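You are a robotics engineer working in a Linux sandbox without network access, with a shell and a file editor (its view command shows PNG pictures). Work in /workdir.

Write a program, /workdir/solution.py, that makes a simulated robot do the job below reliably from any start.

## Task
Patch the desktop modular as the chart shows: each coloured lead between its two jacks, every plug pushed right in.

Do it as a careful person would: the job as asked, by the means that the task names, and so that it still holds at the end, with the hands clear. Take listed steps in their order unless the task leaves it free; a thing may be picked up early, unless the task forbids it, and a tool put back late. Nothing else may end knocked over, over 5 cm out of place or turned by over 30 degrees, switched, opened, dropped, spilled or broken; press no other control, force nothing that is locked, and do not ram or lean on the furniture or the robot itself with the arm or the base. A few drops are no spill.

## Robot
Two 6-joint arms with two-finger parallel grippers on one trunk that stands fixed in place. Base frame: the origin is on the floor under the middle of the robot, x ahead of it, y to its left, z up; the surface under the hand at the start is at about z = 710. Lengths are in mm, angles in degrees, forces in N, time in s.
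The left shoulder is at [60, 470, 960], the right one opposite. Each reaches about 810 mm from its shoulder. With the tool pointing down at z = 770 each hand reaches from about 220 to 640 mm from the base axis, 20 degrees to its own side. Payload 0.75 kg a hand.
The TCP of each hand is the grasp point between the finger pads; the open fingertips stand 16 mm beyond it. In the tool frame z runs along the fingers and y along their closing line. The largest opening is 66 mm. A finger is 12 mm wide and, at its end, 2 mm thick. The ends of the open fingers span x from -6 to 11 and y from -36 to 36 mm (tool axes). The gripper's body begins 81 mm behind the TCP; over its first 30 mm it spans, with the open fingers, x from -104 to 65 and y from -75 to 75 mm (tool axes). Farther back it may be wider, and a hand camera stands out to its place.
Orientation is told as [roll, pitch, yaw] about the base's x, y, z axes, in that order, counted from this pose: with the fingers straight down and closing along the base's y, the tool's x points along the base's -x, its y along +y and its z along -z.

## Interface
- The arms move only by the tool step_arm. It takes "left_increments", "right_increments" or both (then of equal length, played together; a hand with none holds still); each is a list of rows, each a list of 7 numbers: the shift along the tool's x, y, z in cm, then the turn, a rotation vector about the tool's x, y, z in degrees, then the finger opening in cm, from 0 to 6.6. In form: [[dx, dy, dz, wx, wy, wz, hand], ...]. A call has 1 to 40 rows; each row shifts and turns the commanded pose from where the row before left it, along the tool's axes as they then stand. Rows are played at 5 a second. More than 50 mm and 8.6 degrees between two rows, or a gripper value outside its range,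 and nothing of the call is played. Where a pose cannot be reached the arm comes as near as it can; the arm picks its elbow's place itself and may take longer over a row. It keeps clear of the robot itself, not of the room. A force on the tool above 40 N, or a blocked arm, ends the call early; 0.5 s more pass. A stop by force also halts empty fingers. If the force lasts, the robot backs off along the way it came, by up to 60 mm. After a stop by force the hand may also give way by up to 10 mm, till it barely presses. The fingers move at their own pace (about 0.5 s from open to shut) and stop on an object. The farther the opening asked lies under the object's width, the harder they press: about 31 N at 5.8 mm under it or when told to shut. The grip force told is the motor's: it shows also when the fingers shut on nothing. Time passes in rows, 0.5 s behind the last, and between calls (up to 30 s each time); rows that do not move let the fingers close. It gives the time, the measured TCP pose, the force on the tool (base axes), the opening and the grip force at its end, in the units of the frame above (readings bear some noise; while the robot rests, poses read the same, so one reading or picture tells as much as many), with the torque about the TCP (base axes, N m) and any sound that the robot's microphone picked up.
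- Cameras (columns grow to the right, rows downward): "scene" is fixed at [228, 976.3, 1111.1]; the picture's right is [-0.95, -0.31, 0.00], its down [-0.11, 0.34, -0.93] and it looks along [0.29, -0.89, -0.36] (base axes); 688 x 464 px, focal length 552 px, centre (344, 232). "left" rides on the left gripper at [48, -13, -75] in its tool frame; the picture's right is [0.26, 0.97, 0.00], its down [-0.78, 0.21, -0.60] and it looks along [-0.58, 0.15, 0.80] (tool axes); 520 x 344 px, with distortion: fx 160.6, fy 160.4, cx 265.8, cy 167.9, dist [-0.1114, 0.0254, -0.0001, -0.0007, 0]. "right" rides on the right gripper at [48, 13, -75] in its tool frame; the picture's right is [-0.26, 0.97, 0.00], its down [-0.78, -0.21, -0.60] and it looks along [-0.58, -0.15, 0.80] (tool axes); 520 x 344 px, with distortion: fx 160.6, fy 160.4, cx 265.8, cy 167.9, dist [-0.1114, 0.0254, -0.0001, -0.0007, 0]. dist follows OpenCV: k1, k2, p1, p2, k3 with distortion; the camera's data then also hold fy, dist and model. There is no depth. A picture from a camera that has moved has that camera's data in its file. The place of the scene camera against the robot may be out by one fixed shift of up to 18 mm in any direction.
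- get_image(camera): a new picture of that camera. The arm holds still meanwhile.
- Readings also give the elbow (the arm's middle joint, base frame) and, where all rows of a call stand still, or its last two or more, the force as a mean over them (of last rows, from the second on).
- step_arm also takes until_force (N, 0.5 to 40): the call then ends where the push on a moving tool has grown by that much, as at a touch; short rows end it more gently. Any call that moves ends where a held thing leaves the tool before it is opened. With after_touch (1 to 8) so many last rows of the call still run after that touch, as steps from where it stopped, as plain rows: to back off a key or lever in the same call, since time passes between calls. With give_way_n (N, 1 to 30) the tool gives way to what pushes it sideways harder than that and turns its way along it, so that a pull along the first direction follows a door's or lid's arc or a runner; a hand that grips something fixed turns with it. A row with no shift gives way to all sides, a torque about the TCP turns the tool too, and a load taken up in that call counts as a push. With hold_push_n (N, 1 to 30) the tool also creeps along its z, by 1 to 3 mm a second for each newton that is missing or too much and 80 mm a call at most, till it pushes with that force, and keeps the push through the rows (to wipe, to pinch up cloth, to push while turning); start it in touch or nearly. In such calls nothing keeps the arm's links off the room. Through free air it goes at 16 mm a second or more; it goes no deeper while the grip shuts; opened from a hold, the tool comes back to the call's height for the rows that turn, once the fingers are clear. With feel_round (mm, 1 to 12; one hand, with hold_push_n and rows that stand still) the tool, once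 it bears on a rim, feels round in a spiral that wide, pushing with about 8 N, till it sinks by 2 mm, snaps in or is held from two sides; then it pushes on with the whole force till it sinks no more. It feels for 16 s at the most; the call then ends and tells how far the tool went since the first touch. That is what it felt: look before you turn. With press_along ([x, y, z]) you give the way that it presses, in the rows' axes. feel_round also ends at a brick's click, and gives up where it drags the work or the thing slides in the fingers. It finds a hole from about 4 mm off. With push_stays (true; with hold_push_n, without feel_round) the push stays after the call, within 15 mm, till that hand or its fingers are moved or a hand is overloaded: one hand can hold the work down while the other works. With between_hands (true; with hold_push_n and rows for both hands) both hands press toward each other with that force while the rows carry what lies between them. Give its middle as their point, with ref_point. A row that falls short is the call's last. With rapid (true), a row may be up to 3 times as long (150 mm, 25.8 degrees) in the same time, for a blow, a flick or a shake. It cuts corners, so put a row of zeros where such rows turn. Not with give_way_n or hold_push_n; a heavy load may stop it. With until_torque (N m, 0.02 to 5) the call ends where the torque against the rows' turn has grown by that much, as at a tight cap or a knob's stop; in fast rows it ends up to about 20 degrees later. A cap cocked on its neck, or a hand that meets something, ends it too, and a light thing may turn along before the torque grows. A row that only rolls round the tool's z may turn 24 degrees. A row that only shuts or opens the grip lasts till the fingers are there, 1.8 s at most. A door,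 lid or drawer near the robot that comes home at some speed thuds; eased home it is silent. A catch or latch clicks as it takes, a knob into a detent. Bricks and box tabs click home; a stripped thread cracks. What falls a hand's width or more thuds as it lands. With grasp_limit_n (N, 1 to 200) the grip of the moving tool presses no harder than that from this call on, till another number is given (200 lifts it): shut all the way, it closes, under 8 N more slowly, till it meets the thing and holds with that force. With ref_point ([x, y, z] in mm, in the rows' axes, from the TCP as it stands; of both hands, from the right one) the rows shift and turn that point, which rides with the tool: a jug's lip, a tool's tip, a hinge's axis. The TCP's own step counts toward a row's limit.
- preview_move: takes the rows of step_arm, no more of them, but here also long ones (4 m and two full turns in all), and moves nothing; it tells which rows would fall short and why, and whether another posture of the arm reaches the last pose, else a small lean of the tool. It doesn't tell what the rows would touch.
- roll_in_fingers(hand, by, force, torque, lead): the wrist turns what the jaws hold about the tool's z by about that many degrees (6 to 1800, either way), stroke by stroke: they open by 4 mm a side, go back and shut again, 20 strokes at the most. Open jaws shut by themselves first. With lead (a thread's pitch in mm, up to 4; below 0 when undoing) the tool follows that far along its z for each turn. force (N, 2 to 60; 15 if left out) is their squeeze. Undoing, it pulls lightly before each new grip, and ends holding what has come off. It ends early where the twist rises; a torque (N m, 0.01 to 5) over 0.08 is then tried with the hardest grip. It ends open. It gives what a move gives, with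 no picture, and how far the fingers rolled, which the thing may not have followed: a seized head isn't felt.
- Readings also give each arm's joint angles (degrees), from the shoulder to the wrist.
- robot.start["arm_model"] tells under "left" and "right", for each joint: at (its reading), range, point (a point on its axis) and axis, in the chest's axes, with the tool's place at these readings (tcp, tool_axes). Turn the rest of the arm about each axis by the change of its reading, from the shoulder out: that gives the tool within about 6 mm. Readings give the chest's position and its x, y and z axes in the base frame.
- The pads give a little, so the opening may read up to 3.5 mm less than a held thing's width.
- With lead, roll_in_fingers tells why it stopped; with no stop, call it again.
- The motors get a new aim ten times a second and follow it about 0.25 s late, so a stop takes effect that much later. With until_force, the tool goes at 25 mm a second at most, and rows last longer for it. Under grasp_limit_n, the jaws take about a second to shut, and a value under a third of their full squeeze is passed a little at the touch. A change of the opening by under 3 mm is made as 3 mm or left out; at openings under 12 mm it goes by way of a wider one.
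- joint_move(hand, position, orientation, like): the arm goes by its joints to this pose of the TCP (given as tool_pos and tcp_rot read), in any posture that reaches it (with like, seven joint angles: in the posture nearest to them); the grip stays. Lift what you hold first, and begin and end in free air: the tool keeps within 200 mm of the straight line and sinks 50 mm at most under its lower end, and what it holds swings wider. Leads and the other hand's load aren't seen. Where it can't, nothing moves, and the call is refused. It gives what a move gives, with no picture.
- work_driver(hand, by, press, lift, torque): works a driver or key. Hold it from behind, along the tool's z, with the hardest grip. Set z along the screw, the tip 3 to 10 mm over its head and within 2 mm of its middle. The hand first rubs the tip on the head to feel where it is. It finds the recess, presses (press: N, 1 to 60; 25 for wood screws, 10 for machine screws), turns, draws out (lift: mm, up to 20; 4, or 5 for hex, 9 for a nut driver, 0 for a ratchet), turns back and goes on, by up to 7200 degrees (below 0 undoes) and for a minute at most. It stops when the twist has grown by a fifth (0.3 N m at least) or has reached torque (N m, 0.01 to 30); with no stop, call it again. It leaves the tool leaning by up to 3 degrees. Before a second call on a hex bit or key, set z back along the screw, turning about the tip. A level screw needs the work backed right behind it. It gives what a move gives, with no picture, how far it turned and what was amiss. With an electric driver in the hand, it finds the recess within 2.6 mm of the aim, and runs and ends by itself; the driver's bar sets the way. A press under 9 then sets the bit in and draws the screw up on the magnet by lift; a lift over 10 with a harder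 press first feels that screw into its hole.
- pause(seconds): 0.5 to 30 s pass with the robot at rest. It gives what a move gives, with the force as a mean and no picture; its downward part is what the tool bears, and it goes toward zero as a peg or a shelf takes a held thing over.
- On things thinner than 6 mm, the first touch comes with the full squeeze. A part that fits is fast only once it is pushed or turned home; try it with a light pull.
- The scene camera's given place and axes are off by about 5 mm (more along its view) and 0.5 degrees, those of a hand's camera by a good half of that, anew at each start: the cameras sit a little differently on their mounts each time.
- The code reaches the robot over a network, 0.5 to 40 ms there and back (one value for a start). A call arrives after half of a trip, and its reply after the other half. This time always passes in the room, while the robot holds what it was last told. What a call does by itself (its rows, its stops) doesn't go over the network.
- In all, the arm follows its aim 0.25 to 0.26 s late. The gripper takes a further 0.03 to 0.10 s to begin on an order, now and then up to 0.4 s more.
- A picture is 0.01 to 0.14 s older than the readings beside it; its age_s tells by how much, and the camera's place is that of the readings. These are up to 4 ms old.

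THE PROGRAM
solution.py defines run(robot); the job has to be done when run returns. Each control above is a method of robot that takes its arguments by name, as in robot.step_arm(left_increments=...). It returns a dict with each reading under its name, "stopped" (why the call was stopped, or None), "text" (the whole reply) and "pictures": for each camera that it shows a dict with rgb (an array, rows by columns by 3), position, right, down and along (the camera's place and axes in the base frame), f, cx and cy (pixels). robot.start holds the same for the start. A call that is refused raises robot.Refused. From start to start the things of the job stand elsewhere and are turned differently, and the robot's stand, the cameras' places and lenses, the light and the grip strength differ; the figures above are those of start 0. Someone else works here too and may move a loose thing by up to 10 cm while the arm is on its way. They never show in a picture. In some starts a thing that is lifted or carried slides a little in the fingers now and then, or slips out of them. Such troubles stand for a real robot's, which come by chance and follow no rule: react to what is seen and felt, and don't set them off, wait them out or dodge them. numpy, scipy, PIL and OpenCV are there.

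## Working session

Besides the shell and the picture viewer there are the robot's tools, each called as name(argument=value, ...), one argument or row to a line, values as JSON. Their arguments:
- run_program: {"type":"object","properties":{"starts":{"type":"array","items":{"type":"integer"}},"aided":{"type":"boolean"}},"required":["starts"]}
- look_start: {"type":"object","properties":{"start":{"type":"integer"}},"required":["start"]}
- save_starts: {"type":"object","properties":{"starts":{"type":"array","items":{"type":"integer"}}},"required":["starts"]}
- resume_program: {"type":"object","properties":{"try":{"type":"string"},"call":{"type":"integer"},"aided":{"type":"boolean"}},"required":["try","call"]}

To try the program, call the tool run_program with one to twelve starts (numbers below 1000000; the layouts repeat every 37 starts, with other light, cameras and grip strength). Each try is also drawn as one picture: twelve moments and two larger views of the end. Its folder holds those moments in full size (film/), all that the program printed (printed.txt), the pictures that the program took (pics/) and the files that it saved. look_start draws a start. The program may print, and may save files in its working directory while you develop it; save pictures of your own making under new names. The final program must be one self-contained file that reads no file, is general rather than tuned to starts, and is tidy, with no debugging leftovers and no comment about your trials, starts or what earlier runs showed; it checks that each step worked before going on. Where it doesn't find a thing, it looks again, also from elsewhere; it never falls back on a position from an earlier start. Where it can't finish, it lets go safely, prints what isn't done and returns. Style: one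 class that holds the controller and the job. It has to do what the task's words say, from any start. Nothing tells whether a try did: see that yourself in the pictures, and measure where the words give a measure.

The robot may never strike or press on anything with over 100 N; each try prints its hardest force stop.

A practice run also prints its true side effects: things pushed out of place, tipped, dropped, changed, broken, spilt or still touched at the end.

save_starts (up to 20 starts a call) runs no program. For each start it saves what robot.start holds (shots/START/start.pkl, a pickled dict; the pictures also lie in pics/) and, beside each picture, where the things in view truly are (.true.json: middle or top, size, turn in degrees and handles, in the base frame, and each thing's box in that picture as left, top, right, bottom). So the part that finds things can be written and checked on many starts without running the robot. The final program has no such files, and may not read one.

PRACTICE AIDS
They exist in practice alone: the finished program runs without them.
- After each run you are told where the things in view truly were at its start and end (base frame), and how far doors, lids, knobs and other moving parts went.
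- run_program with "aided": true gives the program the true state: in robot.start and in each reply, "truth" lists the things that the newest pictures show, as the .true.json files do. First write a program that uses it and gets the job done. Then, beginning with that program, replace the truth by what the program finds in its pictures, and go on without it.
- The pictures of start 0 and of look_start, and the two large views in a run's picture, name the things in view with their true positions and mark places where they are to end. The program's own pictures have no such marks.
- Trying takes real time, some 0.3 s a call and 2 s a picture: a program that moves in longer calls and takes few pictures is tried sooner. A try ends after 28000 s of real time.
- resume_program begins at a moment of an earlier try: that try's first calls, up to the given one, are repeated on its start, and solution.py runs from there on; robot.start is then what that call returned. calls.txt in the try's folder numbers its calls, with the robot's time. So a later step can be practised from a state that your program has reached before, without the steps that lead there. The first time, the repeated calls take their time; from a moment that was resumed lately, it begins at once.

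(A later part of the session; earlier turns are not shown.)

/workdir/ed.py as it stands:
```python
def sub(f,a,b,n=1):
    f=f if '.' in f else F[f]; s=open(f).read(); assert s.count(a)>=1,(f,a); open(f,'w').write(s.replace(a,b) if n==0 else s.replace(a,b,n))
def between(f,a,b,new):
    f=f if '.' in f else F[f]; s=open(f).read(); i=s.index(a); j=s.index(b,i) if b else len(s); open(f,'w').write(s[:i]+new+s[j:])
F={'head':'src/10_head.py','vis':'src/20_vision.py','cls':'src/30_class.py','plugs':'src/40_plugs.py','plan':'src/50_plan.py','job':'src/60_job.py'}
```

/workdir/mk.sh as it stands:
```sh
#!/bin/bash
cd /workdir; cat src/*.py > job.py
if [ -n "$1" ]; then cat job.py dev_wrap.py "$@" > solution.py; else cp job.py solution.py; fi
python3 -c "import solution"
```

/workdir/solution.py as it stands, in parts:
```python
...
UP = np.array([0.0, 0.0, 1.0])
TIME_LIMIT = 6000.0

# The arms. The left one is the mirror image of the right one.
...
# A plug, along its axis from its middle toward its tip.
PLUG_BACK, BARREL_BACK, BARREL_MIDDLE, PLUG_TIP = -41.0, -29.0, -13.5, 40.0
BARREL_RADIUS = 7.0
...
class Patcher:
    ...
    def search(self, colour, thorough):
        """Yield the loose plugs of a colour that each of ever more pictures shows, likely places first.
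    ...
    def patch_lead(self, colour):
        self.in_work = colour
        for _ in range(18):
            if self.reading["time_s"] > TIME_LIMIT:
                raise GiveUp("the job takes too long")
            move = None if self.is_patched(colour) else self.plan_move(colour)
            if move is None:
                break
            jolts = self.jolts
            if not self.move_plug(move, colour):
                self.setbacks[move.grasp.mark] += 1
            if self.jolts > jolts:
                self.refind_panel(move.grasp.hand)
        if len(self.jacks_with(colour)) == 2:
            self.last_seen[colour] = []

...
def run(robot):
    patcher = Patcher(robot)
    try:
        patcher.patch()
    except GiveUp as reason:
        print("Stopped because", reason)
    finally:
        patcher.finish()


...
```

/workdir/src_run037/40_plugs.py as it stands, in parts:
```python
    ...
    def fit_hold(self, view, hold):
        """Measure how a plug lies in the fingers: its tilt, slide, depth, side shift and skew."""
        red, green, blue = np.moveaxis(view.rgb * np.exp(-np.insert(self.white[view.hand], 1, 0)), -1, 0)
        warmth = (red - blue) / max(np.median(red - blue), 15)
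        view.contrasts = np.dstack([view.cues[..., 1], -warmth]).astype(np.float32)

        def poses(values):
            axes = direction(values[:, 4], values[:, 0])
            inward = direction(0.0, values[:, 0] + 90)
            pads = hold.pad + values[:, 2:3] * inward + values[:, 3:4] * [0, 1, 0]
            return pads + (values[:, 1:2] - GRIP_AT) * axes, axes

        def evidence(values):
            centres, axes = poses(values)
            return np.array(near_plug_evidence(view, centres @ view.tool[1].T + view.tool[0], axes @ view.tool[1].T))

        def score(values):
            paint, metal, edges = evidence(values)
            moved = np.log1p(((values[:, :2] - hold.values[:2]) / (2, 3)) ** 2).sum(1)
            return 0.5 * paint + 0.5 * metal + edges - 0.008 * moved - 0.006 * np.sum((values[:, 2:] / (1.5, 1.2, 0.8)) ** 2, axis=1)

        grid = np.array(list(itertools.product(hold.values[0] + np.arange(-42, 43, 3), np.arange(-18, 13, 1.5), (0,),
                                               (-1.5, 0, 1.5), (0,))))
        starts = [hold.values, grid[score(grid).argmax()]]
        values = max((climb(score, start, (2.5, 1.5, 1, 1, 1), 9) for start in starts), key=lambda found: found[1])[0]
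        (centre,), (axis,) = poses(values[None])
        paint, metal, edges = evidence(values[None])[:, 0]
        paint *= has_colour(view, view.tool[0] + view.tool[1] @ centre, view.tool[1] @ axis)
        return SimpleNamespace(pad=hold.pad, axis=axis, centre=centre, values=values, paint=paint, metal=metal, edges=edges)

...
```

View /workdir/runs/037_start256/film.png

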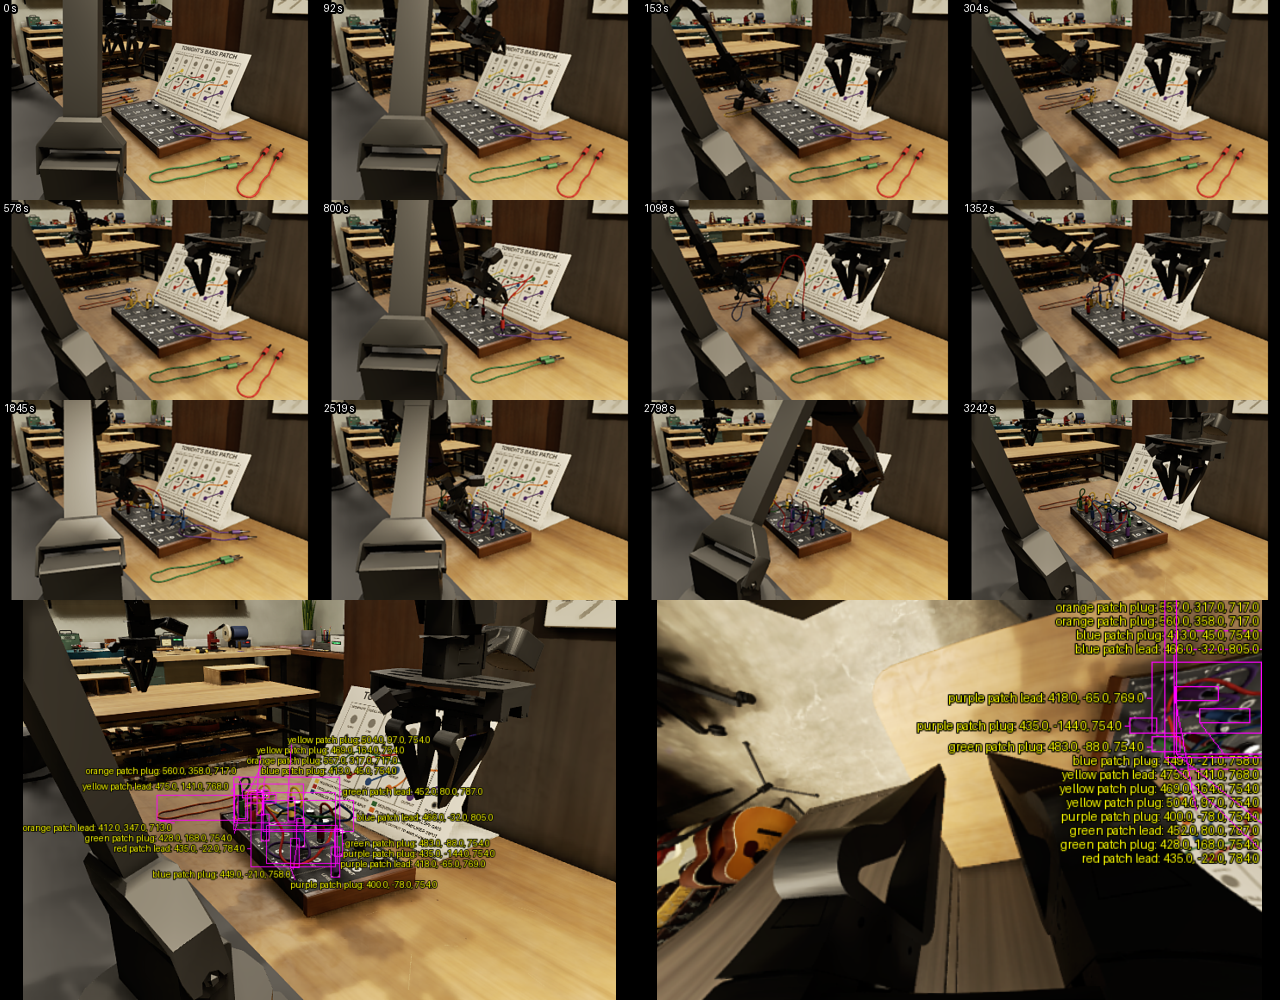

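```bash
cd /workdir && for s in 253 242; do echo "== $s"; python3 lg.py 037_start$s | sed -e 's/forget ([0-9], [0-9]) -> None //g' | cut -c1-330; done
```

```text
== 253
P[483,4,741,-3] 
53 yel: L45 [592,281 y0] m1.2>01HOIST C46,-1 C44,0 hoist[520,370] T2,-2 s7:1 s13:3 W =01 
97 yel: L33 [496,345 y62] m0.9>10 CABLE take_looseFAIL 
105 yel: L36 01 m1.5>01HOIST M14@0.9/13 pull-3:-9 C22,-2 hoist[520,370] OOR T-1,-1,-1,-1,-1,-1,-1,-1 enterFAIL C37,-3 inspect_hold T-3 s8:3 s15~8 W =01 
192 yel: L40 [549,396 y86] m1.4>10 C43,-4(p0.7 m0.7 e0.5) T-2 s7:1 s13~9 M17@0.9/17 seen push19:22 W M20@0.7/17 =10 
246 yel: L36 01 m1.2>01 M18@0.9/17 push31:9SNAP M31@0.9/30 
267 yel: L54 10 m1.3>10 M18@0.9/17 push31:10SNAP M30@0.9/30 
288 red: R45 [568,-439 y15] m1.3>50HOIST C47,2 C45,1 hoist[503,-340] T-2 s7:1 s15:4 W =50 
334 red: R45 [540,-283 y-3] m1.4>30 take_looseFAIL 
342 red: R33 [507,-317 y-49] m0.9>30 C31,-0 T0,-5 s9:1 s15:4 W =30 
384 red: R36 50 m1.5>12 M17@0.9 pull1:-8 T-2 s4:3 T-7 s9:1 s15:6 M19@0.6/16 seen push27~23 W M26@0.8 =12 
441 red: R36 30 m1.5>30 M17@0.9/16 push32~14SNAP M30@0.8/30 
464 red: L46 12 m1.0>12 M28@0.8 T2 SWEEP+-10[18.7 0.9 24.9] push32:8SNAP M30@0.9 
498 blu: L45 [653,399 y13] m1.2>02HOIST C49,-3 C50,-2 hoist[520,370] T-1,-0,-2 s8:2 s14:1 W =02 
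557 blu: L45 [506,342 y15] m1.4>22 CABLE take_looseFAIL 
565 blu: L36 02 m1.6>02HOIST M18@0.8/18 pull-2:-3 C36,-2 hoist[520,370] OOR T-1,-3 s8:1 s16~7 W =02 
612 blu: OOR L33 [580,357 y72 r-10] m0.7>31 C41,-5 C41,-5 inspect_hold T-2 s9:1 s14~8 W =31 
653 blu: L36 02 m1.5>22 M17@0.8/17 width13.7 gripFAIL take_standingFAIL 
667 blu: L36 02 m1.5>22 M17@0.8/18 width13.3 gripFAIL take_standingFAIL 
677 blu: L36 02 m1.4>22 M16@0.9/17 width13.3 pull1:-4 T-1,-1,4,4,4,3,1 s10:3 s18~7 M17@0.5/14 unseen W s24:10 W =22 
749 blu: R36 31 m1.5>31 M15@0.8/14 push28:21 W M26@0.7/26 
779 blu: L36 22 m1.6>22 M23@0.8/23 width13.7 push30~19SNAP M28@0.6/30 
806 blu: R54 31 m-0.2>31 M26@0.8/26 T1 SWEEP+-0[-3.2 -4.2 22.1] push30:23 W M27@0.8/27 
851 blu: R62 31 m0.3>31 M27@0.9/27 SWEEP--150[-19.3  3.1 22. ] push31~13SNAP M30@0.7/30 
875 ora: L45 [549,334 y-29] m1.3>02HOIST C46,3 C45,2 hoist[519,340] T-3 s9:3 s15:6 W =02 
927 ora: L45 [511,312 y26] m1.4>32 take_looseFAIL 
937 ora: L40 [538,319 y34] m1.2>32 width6.5 take_looseFAIL 
952 ora: L33 [617,317 y19] m1.2>32 C32,0 T0,1,1,-2 s10:5 s16~9 W =32 
1000 ora: L36 02 m1.4>42 M17@0.8/17 pull-1:-1 T-1,-1,-1,-1,-2,-1,-1,-2 enterFAIL C18,1 inspect_hold T-2 s2:5 T-2,-2,-2,-2,-2,-2,-2 enterFAIL C31,-0 inspect_hold T0,1,1,1,-2 s9:1 s16:5 W =02 
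1142 ora: L36 02 m1.4>42 M18@0.7/17 FORCE width14.4 gripFAIL take_standingFAIL refind[481,2,743,-3]T 
1158 ora: L36 02 m1.1>42 M18@0.9/18 pull-3:-8 T-1 clear_mouth T-1,-1,-2,-1,-2,-1,-1,-1 enterFAIL C14,-1 inspect_hold T-2 clear_mouth T-2 s2:4 T-2,-2,-2,-2,-1,-2,-2 enterFAIL C29,-1 inspect_hold T-3 s8:1 s15:6 W =02 
1293 ora: L36 02 m1.1>41 M16@0.9/15 pull-3~-9 strain12 T-1,-1,-2,-1,-1,-1,-2,-2 enterFAIL C34,2(p0.7 m0.4 e0.7) inspect_hold T-2,-2,-2,-2,-2,-2,-2,-3 s7:4 s17~7 W =41 
1405 ora: R36 41 m1.5>50 M19@0.8/18 pull2:-8 T-1,-2 s7:3 s12:5 M19@0.6/17 seen push31:11SNAP M32@0.7/30 =50 
1455 ora: R36 32 m1.6>32 M18@0.6/17 push31:15SNAP M30@0.4/30 
1478 gre: R45 [686,-365 y35] m1.3>52HOIST C46,0 C46,0 hoist[503,-340] T-2 s9:1 s13:2 W =52 
1523 gre: R45 [512,-288 y-23] m1.4>40 CABLE take_looseFAIL 
1531 gre: R54 52 m1.6>52HOIST M18@0.8/18 pull3:-1 C54,-1(p0.9 m0.5 e0.9) hoist[503,-340] T-3 s10:1 s17:4 W =52 
1574 gre: R33 [554,-367 y-67] m1.2>42 C34,-0 T-3 s7:1 s17~8 W =42 
1614 gre: R54 52 m1.5>40 M18@0.7/16 pull3:-4 T-4 s8:5 s14:5 W =40 
1645 gre: L36 42 m-0.1>02 OOR M18@0.9/17 pull11:-17 take_standingFAIL 
1668 gre: L46 42 m-0.4>02 M11@0.7/9 pull-2:-3 T-4 s8:1 s14:3 M7@0.0/11 unseen s21~11 W =02 
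1708 gre: R54 40 m1.5>40 strain17 guideFAIL(-12,4,-8) gripFAIL 
1717 gre: R46 40 m1.2>40 M13@0.7/11 push31:4SNAP M30@0.4/30 
1742 gre: L36 02 m1.1>02 M18@0.9/19 push28:15SNAP M30@0.8/30 
1770 pur: R45 [577,-270 y5] m1.2>51HOIST C46,1 C46,1 hoist[503,-340] T-2 s2:1 T-6 s7:1 s15:4 W =51 
1823 pur: R33 [411,-302 y-80] m0.9>42 C35,0 T-2 s8:1 s12:2 M17@0.3/17 unseen s19:6 W =42 
1869 pur: R36 51 m1.4>51 M18@0.7/17 push31:8SNAP M30@0.6/30 
1889 pur: R36 42 m1.4>42 M19@0.9/19 push30:17SNAP M30@0.7/30 M32@0.4/30 M32@0.9 M31@0.3/30 M35@0.3/30 M30@0.9/30 M31@0.9/30 M32@0.4 M32@0.9/30 M30@0.7/30 M33@0.1/30 M28@0.7/30 M32@0.8/30 M34@0.8/30 M32@0.5/30 M30@0.8/30 M27@0.6 M31@0.5/30 M25@0.8/30 M32@0.1/30 M31@0.6 M32@0.0/30 M34@0.3/30 M34@0.3/30 M32@0.6/30 M31@0.7/30 M35@0.
TRUE OK 10 believed 12
== 242
P[416,-2,743,6] 
53 yel: L45 [482,301 y0] m1.4>01HOIST C46,1 C46,2 hoist[508,356] T-3 s8:1 s14:2 W =01 
94 yel: L36 01 m1.6>01HOIST M14@0.9/14 pull2:-1 C36,0 hoist[508,356] T-0,1,1,1,1,1,1,1 enterFAIL C28,1 inspect_hold T-0,-4 s8:1 s13:4 W =01 
185 yel: L45 [545,308 y-22 r-10] m0.9>10 CABLE take_looseFAIL 
194 yel: L54 01 m1.2>01HOIST M16@0.9/15 pull0:-4 C51,-0 hoist[508,356] T-3 s10:3 s14:5 W =01 
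233 yel: L45 [523,327 y-31] m1.4>10 width5.7 take_looseFAIL 
251 yel: L40 [553,329 y14] m1.3>10 C41,-1 T-6 s11:1 s13:1 M17@0.8/13 seen push29:5SNAP M30@0.5/30 =10 
291 yel: L36 01 m1.2>01 M14@0.8/13 push31~10SNAP M30@0.8/30 
313 red: R45 [468,-470 y-22] m1.4>50HOIST C46,3 C45,2 hoist[483,-346] T-2,-2,-1,-1,-4 s8:1 s18~9 W =50 
376 red: R45 [454,-332 y-45] m1.4>30 CABLE take_looseFAIL 
384 red: R36 50 m1.6>50HOIST M19@0.7/18 pull1:-1 C37,-1 hoist[483,-346] T-1,-4 s7:1 s18~10 W =50 
431 red: R40 [523,-380 y-39] m1.3>30 CABLE take_looseFAIL 
439 red: R54 50 m1.4>50HOIST M20@0.9/20 pull-5:-14 C52,0 hoist[483,-346] T-3 s8:1 s15:4 W =50 
479 red: R33 [489,-367 y-75] m1.2>30 C38,-1 T-2 s1:5 T-2,-2,-2,-2,-2,-2,-2 enterFAIL C33,-1 inspect_hold T-1,-4 s8:1 s17~8 W =30 
573 red: R36 50 m1.5>12 M17@0.9 pull-0:-3 T-2 s9:2 s16:7 M20@0.6 seen push30:9SNAP M30@0.8 =12 
617 red: R36 30 m1.2>30 M18@0.9/17 push30:9SNAP M30@0.9/30 
641 blu: L45 [436,428 y-22] m1.4>00HOIST C47,1 C46,1 hoist[508,356] T-3 s7:1 s12:2 W =00 
687 blu: L40 [627,382 y59] m1.1>31 take_looseFAIL 
707 blu: L54 00 m0.9>00HOIST M13@0.9/12 pull-1:-5 C55,1(p0.9 m0.5 e0.8) hoist[508,356] T-3 s7:1 s13:1 W =00 
748 blu: L33 [505,363 y56] m1.2>31 C35,-0 T-1,-1,-2 s8:1 s16~8 W =31 
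797 blu: L36 00 m1.4>22 M11@0.9/11 pull-2:-6 T-2 s2:1 T-6 s8:1 s14:6 M21@0.5/17 unseen s19~12 W =22 
841 blu: R36 31 m1.5>31 M18@0.9/17 push32:9SNAP M30@0.5/30 
868 blu: R36 22 m1.6>22 M20@0.9/19 push31:11SNAP M30@0.5/30 
889 ora: L33 [646,278 y24 r-10] m0.7>00HOIST C33,-1 C35,-0 hoist[508,356] T0,-2 s9:2 s18~9 W =00 
947 ora: L54 00 m0.9>00HOIST M18@0.9/18 pull3:-6 C54,1 hoist[508,356] refind[425,5,743,6]T T-3 s4:1 T-2,-1,-2,-4 s10:2 s16:3 W =00 
1015 ora: L54 00 m0.8>00HOIST M18@0.6/17 pull-2~-14 C53,4(p0.5 m0.7 e0.6) hoist[508,356] T-4 s7:3 s12:1 W =00 
1064 ora: L33 [536,353 y78] m0.7>32 C33,-1 T-3 s9:3 s13:6 W =32 
1104 ora: L36 00 m1.2>42 M8@0.4/8t6 width13.9 gripFAIL take_standingFAIL 
1117 ora: L36 00 m1.2>42 M17@0.7/14 width13.9 gripFAIL take_standingFAIL 
1131 ora: L36 00 m0.8>42 M18@0.9/17 pull1:-3 T-1,-1,-3 s9:1 s18~9 W =42 
1176 ora: R36 42 m1.6>50 M19@0.9/18 pull-12~-17 C30,-0 inspect_hold T-4 s8:1 s13:4 M17@0.4/14 unseen s20~11 W =50 
1230 ora: R36 32 m1.6>32 M15@0.8/14 push30~17SNAP M31@0.3/30 
1251 ora: R36 50 m1.5>50 M20@0.7/20 push30:12SNAP M31@0.4/30 
1276 gre: R45 [575,-352 y-6] m1.3>51HOIST C46,3 C43,3 hoist[505,-359] OOR T-2 s3:1 T-1,-3 s7:1 s13:6 W =51 
1336 gre: OOR R36 51 m1.6>51HOIST M13@0.8/13 pull2:-3 C34,-1 hoist[505,-359] T-4 s8:1 s12:5 W =51 
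1381 gre: R33 [589,-323 y-63] m0.6>42 C39,0 T-1,-4 s11:3 s13:6 W =42 
1431 gre: R54 51 m1.4>40 M15@0.8/14 pull-2:-4 T-4 s9:3 s13:4 W =40 
1459 gre: L36 42 m1.1>02 M14@0.8/14 pull-31~-18 C32,0(p0.9 m0.6 e0.9) inspect_hold T-2 s10:5 s14:6 M18@0.2/12 unseen s20~8 W =02 
1508 gre: R54 40 m1.4>40 M13@0.9/12 push30:6SNAP M30@0.7/30 
1533 gre: L54 02 m1.6>02 M20@0.9/20 push29:7SNAP M30@0.8/30 
1556 pur: R45 [523,-271 y9] m1.3>51HOIST C46,2 C46,2 hoist[502,-329] T-4 s9:1 s14:5 W =51 
1600 pur: R40 [442,-295 y-46] m1.3>42 C41,0 T-2 s9:2 s13:3 M18@0.0/15 unseen s22~8 W =42 
1642 pur: R36 51 m1.5>51 M17@0.6/15 push32:13SNAP M29@0.5/30 
1666 pur: R36 42 m1.5>42 OOR M22@0.9/22 push30:6SNAP M29@0.4/30 
1687 pur: R54 51 m0.1>51 M30@0.9/30 T2 SWEEP+-0[14.1 -0.3 23.4] push35:27 M30@0.7/30 M31@0.8/30 M31@0.9 M28@0.4/30 M32@0.6/30 M22@0.8/30 M32@0.9/30 M28@0.6 M30@0.9/30 M32@0.8/30 M31@0.9/30 M30@0.6/30 M30@0.8/30 M33@0.5/30 M31@0.9/30 M31@0.6/30 M30@0.8/30 inspect 
TRUE OK 10 believed 12
```

```bash
cd /workdir && for r in runs/036_start* runs/037_start*; do python3 lg.py $(basename $r) ; done > a.txt; grep -c . a.txt; for k in CABLE take_looseFAIL take_standingFAIL gripFAIL enterFAIL LAY SNAG FORCE SWEEP HOIST "width13\|width14" guideFAIL notfound ASTRAY FALSE "left the tool" "NO MOVE"; do echo "$k: $(grep -c "$k" a.txt)"; done; grep "LAY" a.txt | sed -e 's/forget ([0-9], [0-9]) -> None //g' | cut -c1-250
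```

```text
930
CABLE: 30
take_looseFAIL: 52
take_standingFAIL: 21
gripFAIL: 28
enterFAIL: 34
LAY: 28
SNAG: 5
FORCE: 16
SWEEP: 40
HOIST: 227
width13\|width14: 33
guideFAIL: 21
notfound: 0
ASTRAY: 1
FALSE: 1
left the tool: 5
NO MOVE: 2
1109 ora: L25 [482,379 y56] m0.8>41 C25,0 hoverFAIL enterFAIL C24,0 inspect_hold hoverFAIL enterFAIL C23,0 inspect_hold LAY[552,387,716] 
108 yel: L33 [524,283 y47] m0.9>10 C37,14 C34,13 inspect_hold LAY[451,293,716] 
529 blu: L36 02 m1.5>02HOIST M17@0.7/17 pull-2:-6 C36,-1 hoist[500,336] T-0,-1,-1,-0,-0,-0,-0,-0 enterFAIL C38,6 inspect_hold T-5 s7:3 s7~12 enterFAIL C41,6 inspect_hold T-5 clear_mouth T-4 s7:1 s8~11 enterFAIL C39,4 inspect_hold T-5 clear_mouth T-4 
718 blu: L45 [529,295 y6] m1.1>31 C44,8 C44,8 inspect_hold LAY[502,336,721] 
387 red: R45 [530,-378 y2] m1.3>30 C47,10 C47,10 inspect_hold LAY[477,-392,716] 
606 blu: L45 [485,288 y-11] m1.4>22 C43,16 C43,16 inspect_hold LAY[454,287,717] 
690 blu: R33 [563,-419 y-57] m1.2>31 C35,-0 strain20 SNAG[552,-394,782] travelFAIL travelFAIL hoverFAIL enterFAIL travelFAIL travelFAIL travelFAIL travelFAIL travelFAIL travelFAIL inspect_hold travelFAIL travelFAIL travelFAIL travelFAIL travelFAIL tr
1735 pur: R33 [655,-269 y-15] m1.0>NoneHOIST C34,1 C35,-1 hoist[498,-334] LAY[437,-334,720] 
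1774 pur: R33 [456,-317 y-6] m1.0>NoneHOIST C33,0 C34,0 hoist[498,-334] LAY[480,-334,716] 
1808 pur: R33 [480,-333 y0] m0.9>NoneHOIST C34,0 C34,1 hoist[498,-334] LAY[517,-332,716] 
1843 pur: R33 [517,-332 y0] m0.8>NoneHOIST C34,1 C34,1 hoist[498,-334] LAY[562,-332,730] 
1875 pur: R33 [554,-297 y7 r-10] m0.6>NoneHOIST C33,2 C33,1 hoist[498,-334] LAY[442,-292,716] 
1912 pur: R33 [442,-290 y-2] m1.0>NoneHOIST C34,1 C34,1 hoist[498,-334] LAY[600,-334,716] 
1950 pur: R33 [599,-334 y-1] m0.8>NoneHOIST C34,2 C33,2 hoist[498,-334] LAY[479,-294,716] 
1985 pur: R33 [478,-295 y-1] m0.9>NoneHOIST C33,0 C33,0 hoist[498,-334] LAY[519,-294,716] 
2020 pur: R33 [517,-295 y0] m0.9>NoneHOIST C33,1 C33,1 hoist[498,-334] LAY[558,-294,717] 
2056 pur: R33 [557,-295 y-2] m0.9>NoneHOIST C33,1 C34,0 hoist[498,-334] LAY[439,-258,716] 
2114 pur: R33 [459,-315 y-4 r-10] m0.8>NoneHOIST C33,-0 C33,-0 hoist[498,-334] LAY[597,-294,716] 
358 blu: L45 [524,447 y19] m1.4>02HOIST heard thud C45,11 C43,11 inspect_hold C36,11 C37,11 inspect_hold hoist[504,347] LAY[405,349,718] 
1346 pur: R33 [528,-266 y-24 r10] m0.7>42 C34,10 C34,9 inspect_hold LAY[467,-332,715] 
222 red: R45 [447,-326 y3] m1.4>30 C36,13(p0.9 m0.5 e0.7) C48,16 inspect_hold LAY[446,-340,716] 
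420 blu: L45 [466,357 y3] m1.4>22 C49,16 C49,16 inspect_hold FORCE LAY[437,342,719] refind[441,1,744,-3]T 
830 blu: OOR L33 [654,319 y48 r-10] m0.5>31 C34,-13 C34,-13 inspect_hold LAY[664,331,716] 
866 blu: L40 [660,338 y40 r-10] m0.9>31 C43,-17(p0.0 m0.9 e0.7) C42,-17(p0.0 m0.8 e0.8) inspect_hold take_looseFAIL LAY[466,346,717] 
962 blu: L36 00 m1.2>22 M17@0.6/18 strain12 strain13 strain12 strain15 pull1~-19 C36,9 inspect_hold LAY[508,228,773] 
990 blu: R36 31 m1.6>51HOIST M12@0.8/12 pull-1:-6 hoist[451,-334] FORCE LAY[415,-337,725] refind[457,6,743,-4]T 
1139 blu: R36 51 m1.6>22 M13@0.8/13 pull-5:-6 take_standingFAIL LAY[446,-145,849] 
1491 pur: R33 [684,-259 y-27 r10] m-0.1>51HOIST C36,-0 strain48 SNAG[665,-249,784] travelFAIL hoist[701,-216] SNAG travelFAIL travelFAIL travelFAIL travelFAIL travelFAIL travelFAIL travelFAIL travelFAIL LAY[693,-251,726] refind[457,6,743,-4]T 
```

```bash
cd /workdir && cat > e15.py <<'EOF'
from ed import *
sub('job', "        for _ in range(18):\n            if self.reading[\"time_s\"]", "        for _ in range(MOVES_PER_LEAD):\n            if self.reading[\"time_s\"]")
sub('head', "TIME_LIMIT = 6000.0\n", "# When to give up the job, in seconds, and after how many moves to leave a lead for later.\nTIME_LIMIT, MOVES_PER_LEAD = 6000.0, 30\n")
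sub('job', "    except GiveUp as reason:", "    except (GiveUp, robot.Refused) as reason:")
EOF
python3 e15.py && ./mk.sh && python3 - <<'EOF'
import ast, re, builtins
src = open('/workdir/solution.py').read()
tree = ast.parse(src)
print(len(src.splitlines()), 'lines; longest', max(map(len, src.splitlines())))
# unused top-level names / methods / attributes
names = [n.name for n in ast.walk(tree) if isinstance(n, (ast.FunctionDef, ast.ClassDef))]
for node in tree.body:
    if isinstance(node, ast.Assign):
        names += [t.id for tt in node.targets for t in ast.walk(tt) if isinstance(t, ast.Name)]
for n in names:
    if len(re.findall(r'\b' + n + r'\b', src)) < 2: print('unused', n)
attrs = set(re.findall(r'self\.(\w+)', src))
for a in attrs:
    if len(re.findall(r'self\.' + a + r'\b', src)) < 2 and a not in names: print('attr once', a)
# unused locals and arguments
for f in ast.walk(tree):
    if isinstance(f, ast.FunctionDef):
        loads = {n.id for n in ast.walk(f) if isinstance(n, ast.Name) and isinstance(n.ctx, ast.Load)}
        stores = {n.id for n in ast.walk(f) if isinstance(n, ast.Name) and isinstance(n.ctx, ast.Store)} | {a.arg for a in f.args.args}
        bad = stores - loads - {'_', 'self'}
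        if bad: print(f.name, 'unused', bad)
print([l for l in src.splitlines() if re.search(r'open\(|pickle|truth|TODO|debug|start \d|run \d', l)])
EOF
grep -n -B2 -A1 "# ----" solution.py | head -60
```

```text
2193 lines; longest 137
unused run
unused __init__
unused BARREL_BACK
fit_hold unused {'green'}
[]
548-        self.setbacks = collections.Counter()
549-
550:    # ---- Where the arms are
551-
--
586-        return self.reading[hand + "_opening"]
587-
588:    # ---- What stands in their way
589-
--
639-        return self.room_distance(points @ axes.T + tcp).min()
640-
641:    # ---- Moving
642-
--
839-                break
840-
841:    # ---- Looking
842-
--
902-            self.parked.add(hand)
903-
904:    # ---- The panel, and the arms' errors
905-
--
1030-        return tint(cv2.GaussianBlur(view.rgb, (0, 0), 0.6)) - self.white[view.hand]
1031-
1032:    # ---- The chart
1033-
--
1082-        raise GiveUp("the chart could not be read")
1083-
1084:    # ---- Plugs in pictures
1085-
--
1310-
1311-
1312:    # ---- Choosing how to move a plug
1313-
--
1601-        return sorted(merits, key=merits.get, reverse=True)
1602-
1603:    # ---- Handling plugs
1604-
--
2085-        return taken and jack == move.jack
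2086-
2087:    # ---- The job
2088-
```

```bash
cd /workdir && cat > e15b.py <<'EOF'
from ed import *
sub('head', "PLUG_BACK, BARREL_BACK, BARREL_MIDDLE, PLUG_TIP = -41.0, -29.0, -13.5, 40.0", "PLUG_BACK, BARREL_MIDDLE, PLUG_TIP = -41.0, -13.5, 40.0") if 'BARREL_BACK' in open('src/10_head.py').read() else sub('vis', "PLUG_BACK, BARREL_BACK, BARREL_MIDDLE, PLUG_TIP = -41.0, -29.0, -13.5, 40.0", "PLUG_BACK, BARREL_MIDDLE, PLUG_TIP = -41.0, -13.5, 40.0")
sub('plugs', "red, green, blue = np.moveaxis", "red, _, blue = np.moveaxis")
p = 'src/40_plugs.py'; s = open(p).read().rstrip('\n') + '\n'; open(p, 'w').write(s)
EOF
python3 e15b.py && ./mk.sh && sed -n 1305,1314p solution.py && grep -n -B3 "^class GiveUp" solution.py && sed -n 1,30p solution.py && rm -rf src_run038 && cp -r src src_run038 && cp solution.py src_run038/solution_clean.txt
```

```text
        depths = self.depth_in(jack) + np.arange(-7, 5.1, 0.5)
        centres = mouth + (PLUG_TIP - depths[:, None]) * UP
        sight, paint, _, _ = sample_plug(view, centres, np.tile(-UP, (len(depths), 1)))
        best = np.argmax(sight["barrel"] * (paint["barrel"] - 0.33 * paint["collar"] - 0.33 * paint["relief"]))
        return depths[best], sight["barrel"][best] * (paint["barrel"][best] - 0.5 * paint["by barrel"][best])

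    # ---- Choosing how to move a plug

    def rate_way(self, hand, axes, positions, opening, but=None, tips_touch=False):
        """Rate a straight approach through some TCP positions: (merit, postures at its start), or None."""
509-    """Whether a hold is good enough to put the plug in a jack with."""
510-    return 8 < hold.values[0] < 64 and -11 < hold.values[1] < 7 and hold.paint > 0.2 and hold.edges > 0.5
511-
512:class GiveUp(Exception):
"""Patch a desktop modular as its chart shows, with two arms and their hand cameras.

Lengths are in mm, angles in degrees, forces in N, all in the robot's base frame.
A pose is a pair (position, matrix whose columns are the axes).
A jack is a pair (column from the left, row from the back).
"""
import collections
import functools
import itertools
import warnings
from types import SimpleNamespace

import cv2
import numpy as np
from scipy import ndimage
from scipy.optimize import least_squares
from scipy.spatial.transform import Rotation

HANDS = ("left", "right")
SIDE = {"left": 1, "right": -1}
OTHER = {"left": "right", "right": "left"}
UP = np.array([0.0, 0.0, 1.0])
# When to give up the job, in seconds, and after how many moves to leave a lead for later.
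TIME_LIMIT, MOVES_PER_LEAD = 6000.0, 30

# The arms. The left one is the mirror image of the right one.
SHOULDER = np.array([60.0, -470.0, 960.0])
UPPER_ARM = np.array([59.55, 0.0, 300.0])
FOREARM, HAND_LENGTH = 300.0, 199.7
JOINT_RANGE = np.array([[-175, 175], [-104, 70], [2, 178], [-175, 175], [-105, 126], [-175, 175]], float)
```

```bash
cd /workdir && printf '\n' | cat - src/30_class.py > /tmp/x && mv /tmp/x src/30_class.py && ./mk.sh && sed -n 509,514p solution.py && rm -rf src_run038 && cp -r src src_run038 && cp solution.py src_run038/solution_clean.txt && md5sum solution.py
```

```text
    """Whether a hold is good enough to put the plug in a jack with."""
    return 8 < hold.values[0] < 64 and -11 < hold.values[1] < 7 and hold.paint > 0.2 and hold.edges > 0.5


class GiveUp(Exception):
    """A step could not be done."""
ccda94854c5d927ea78c655c1923b1df  solution.py
```

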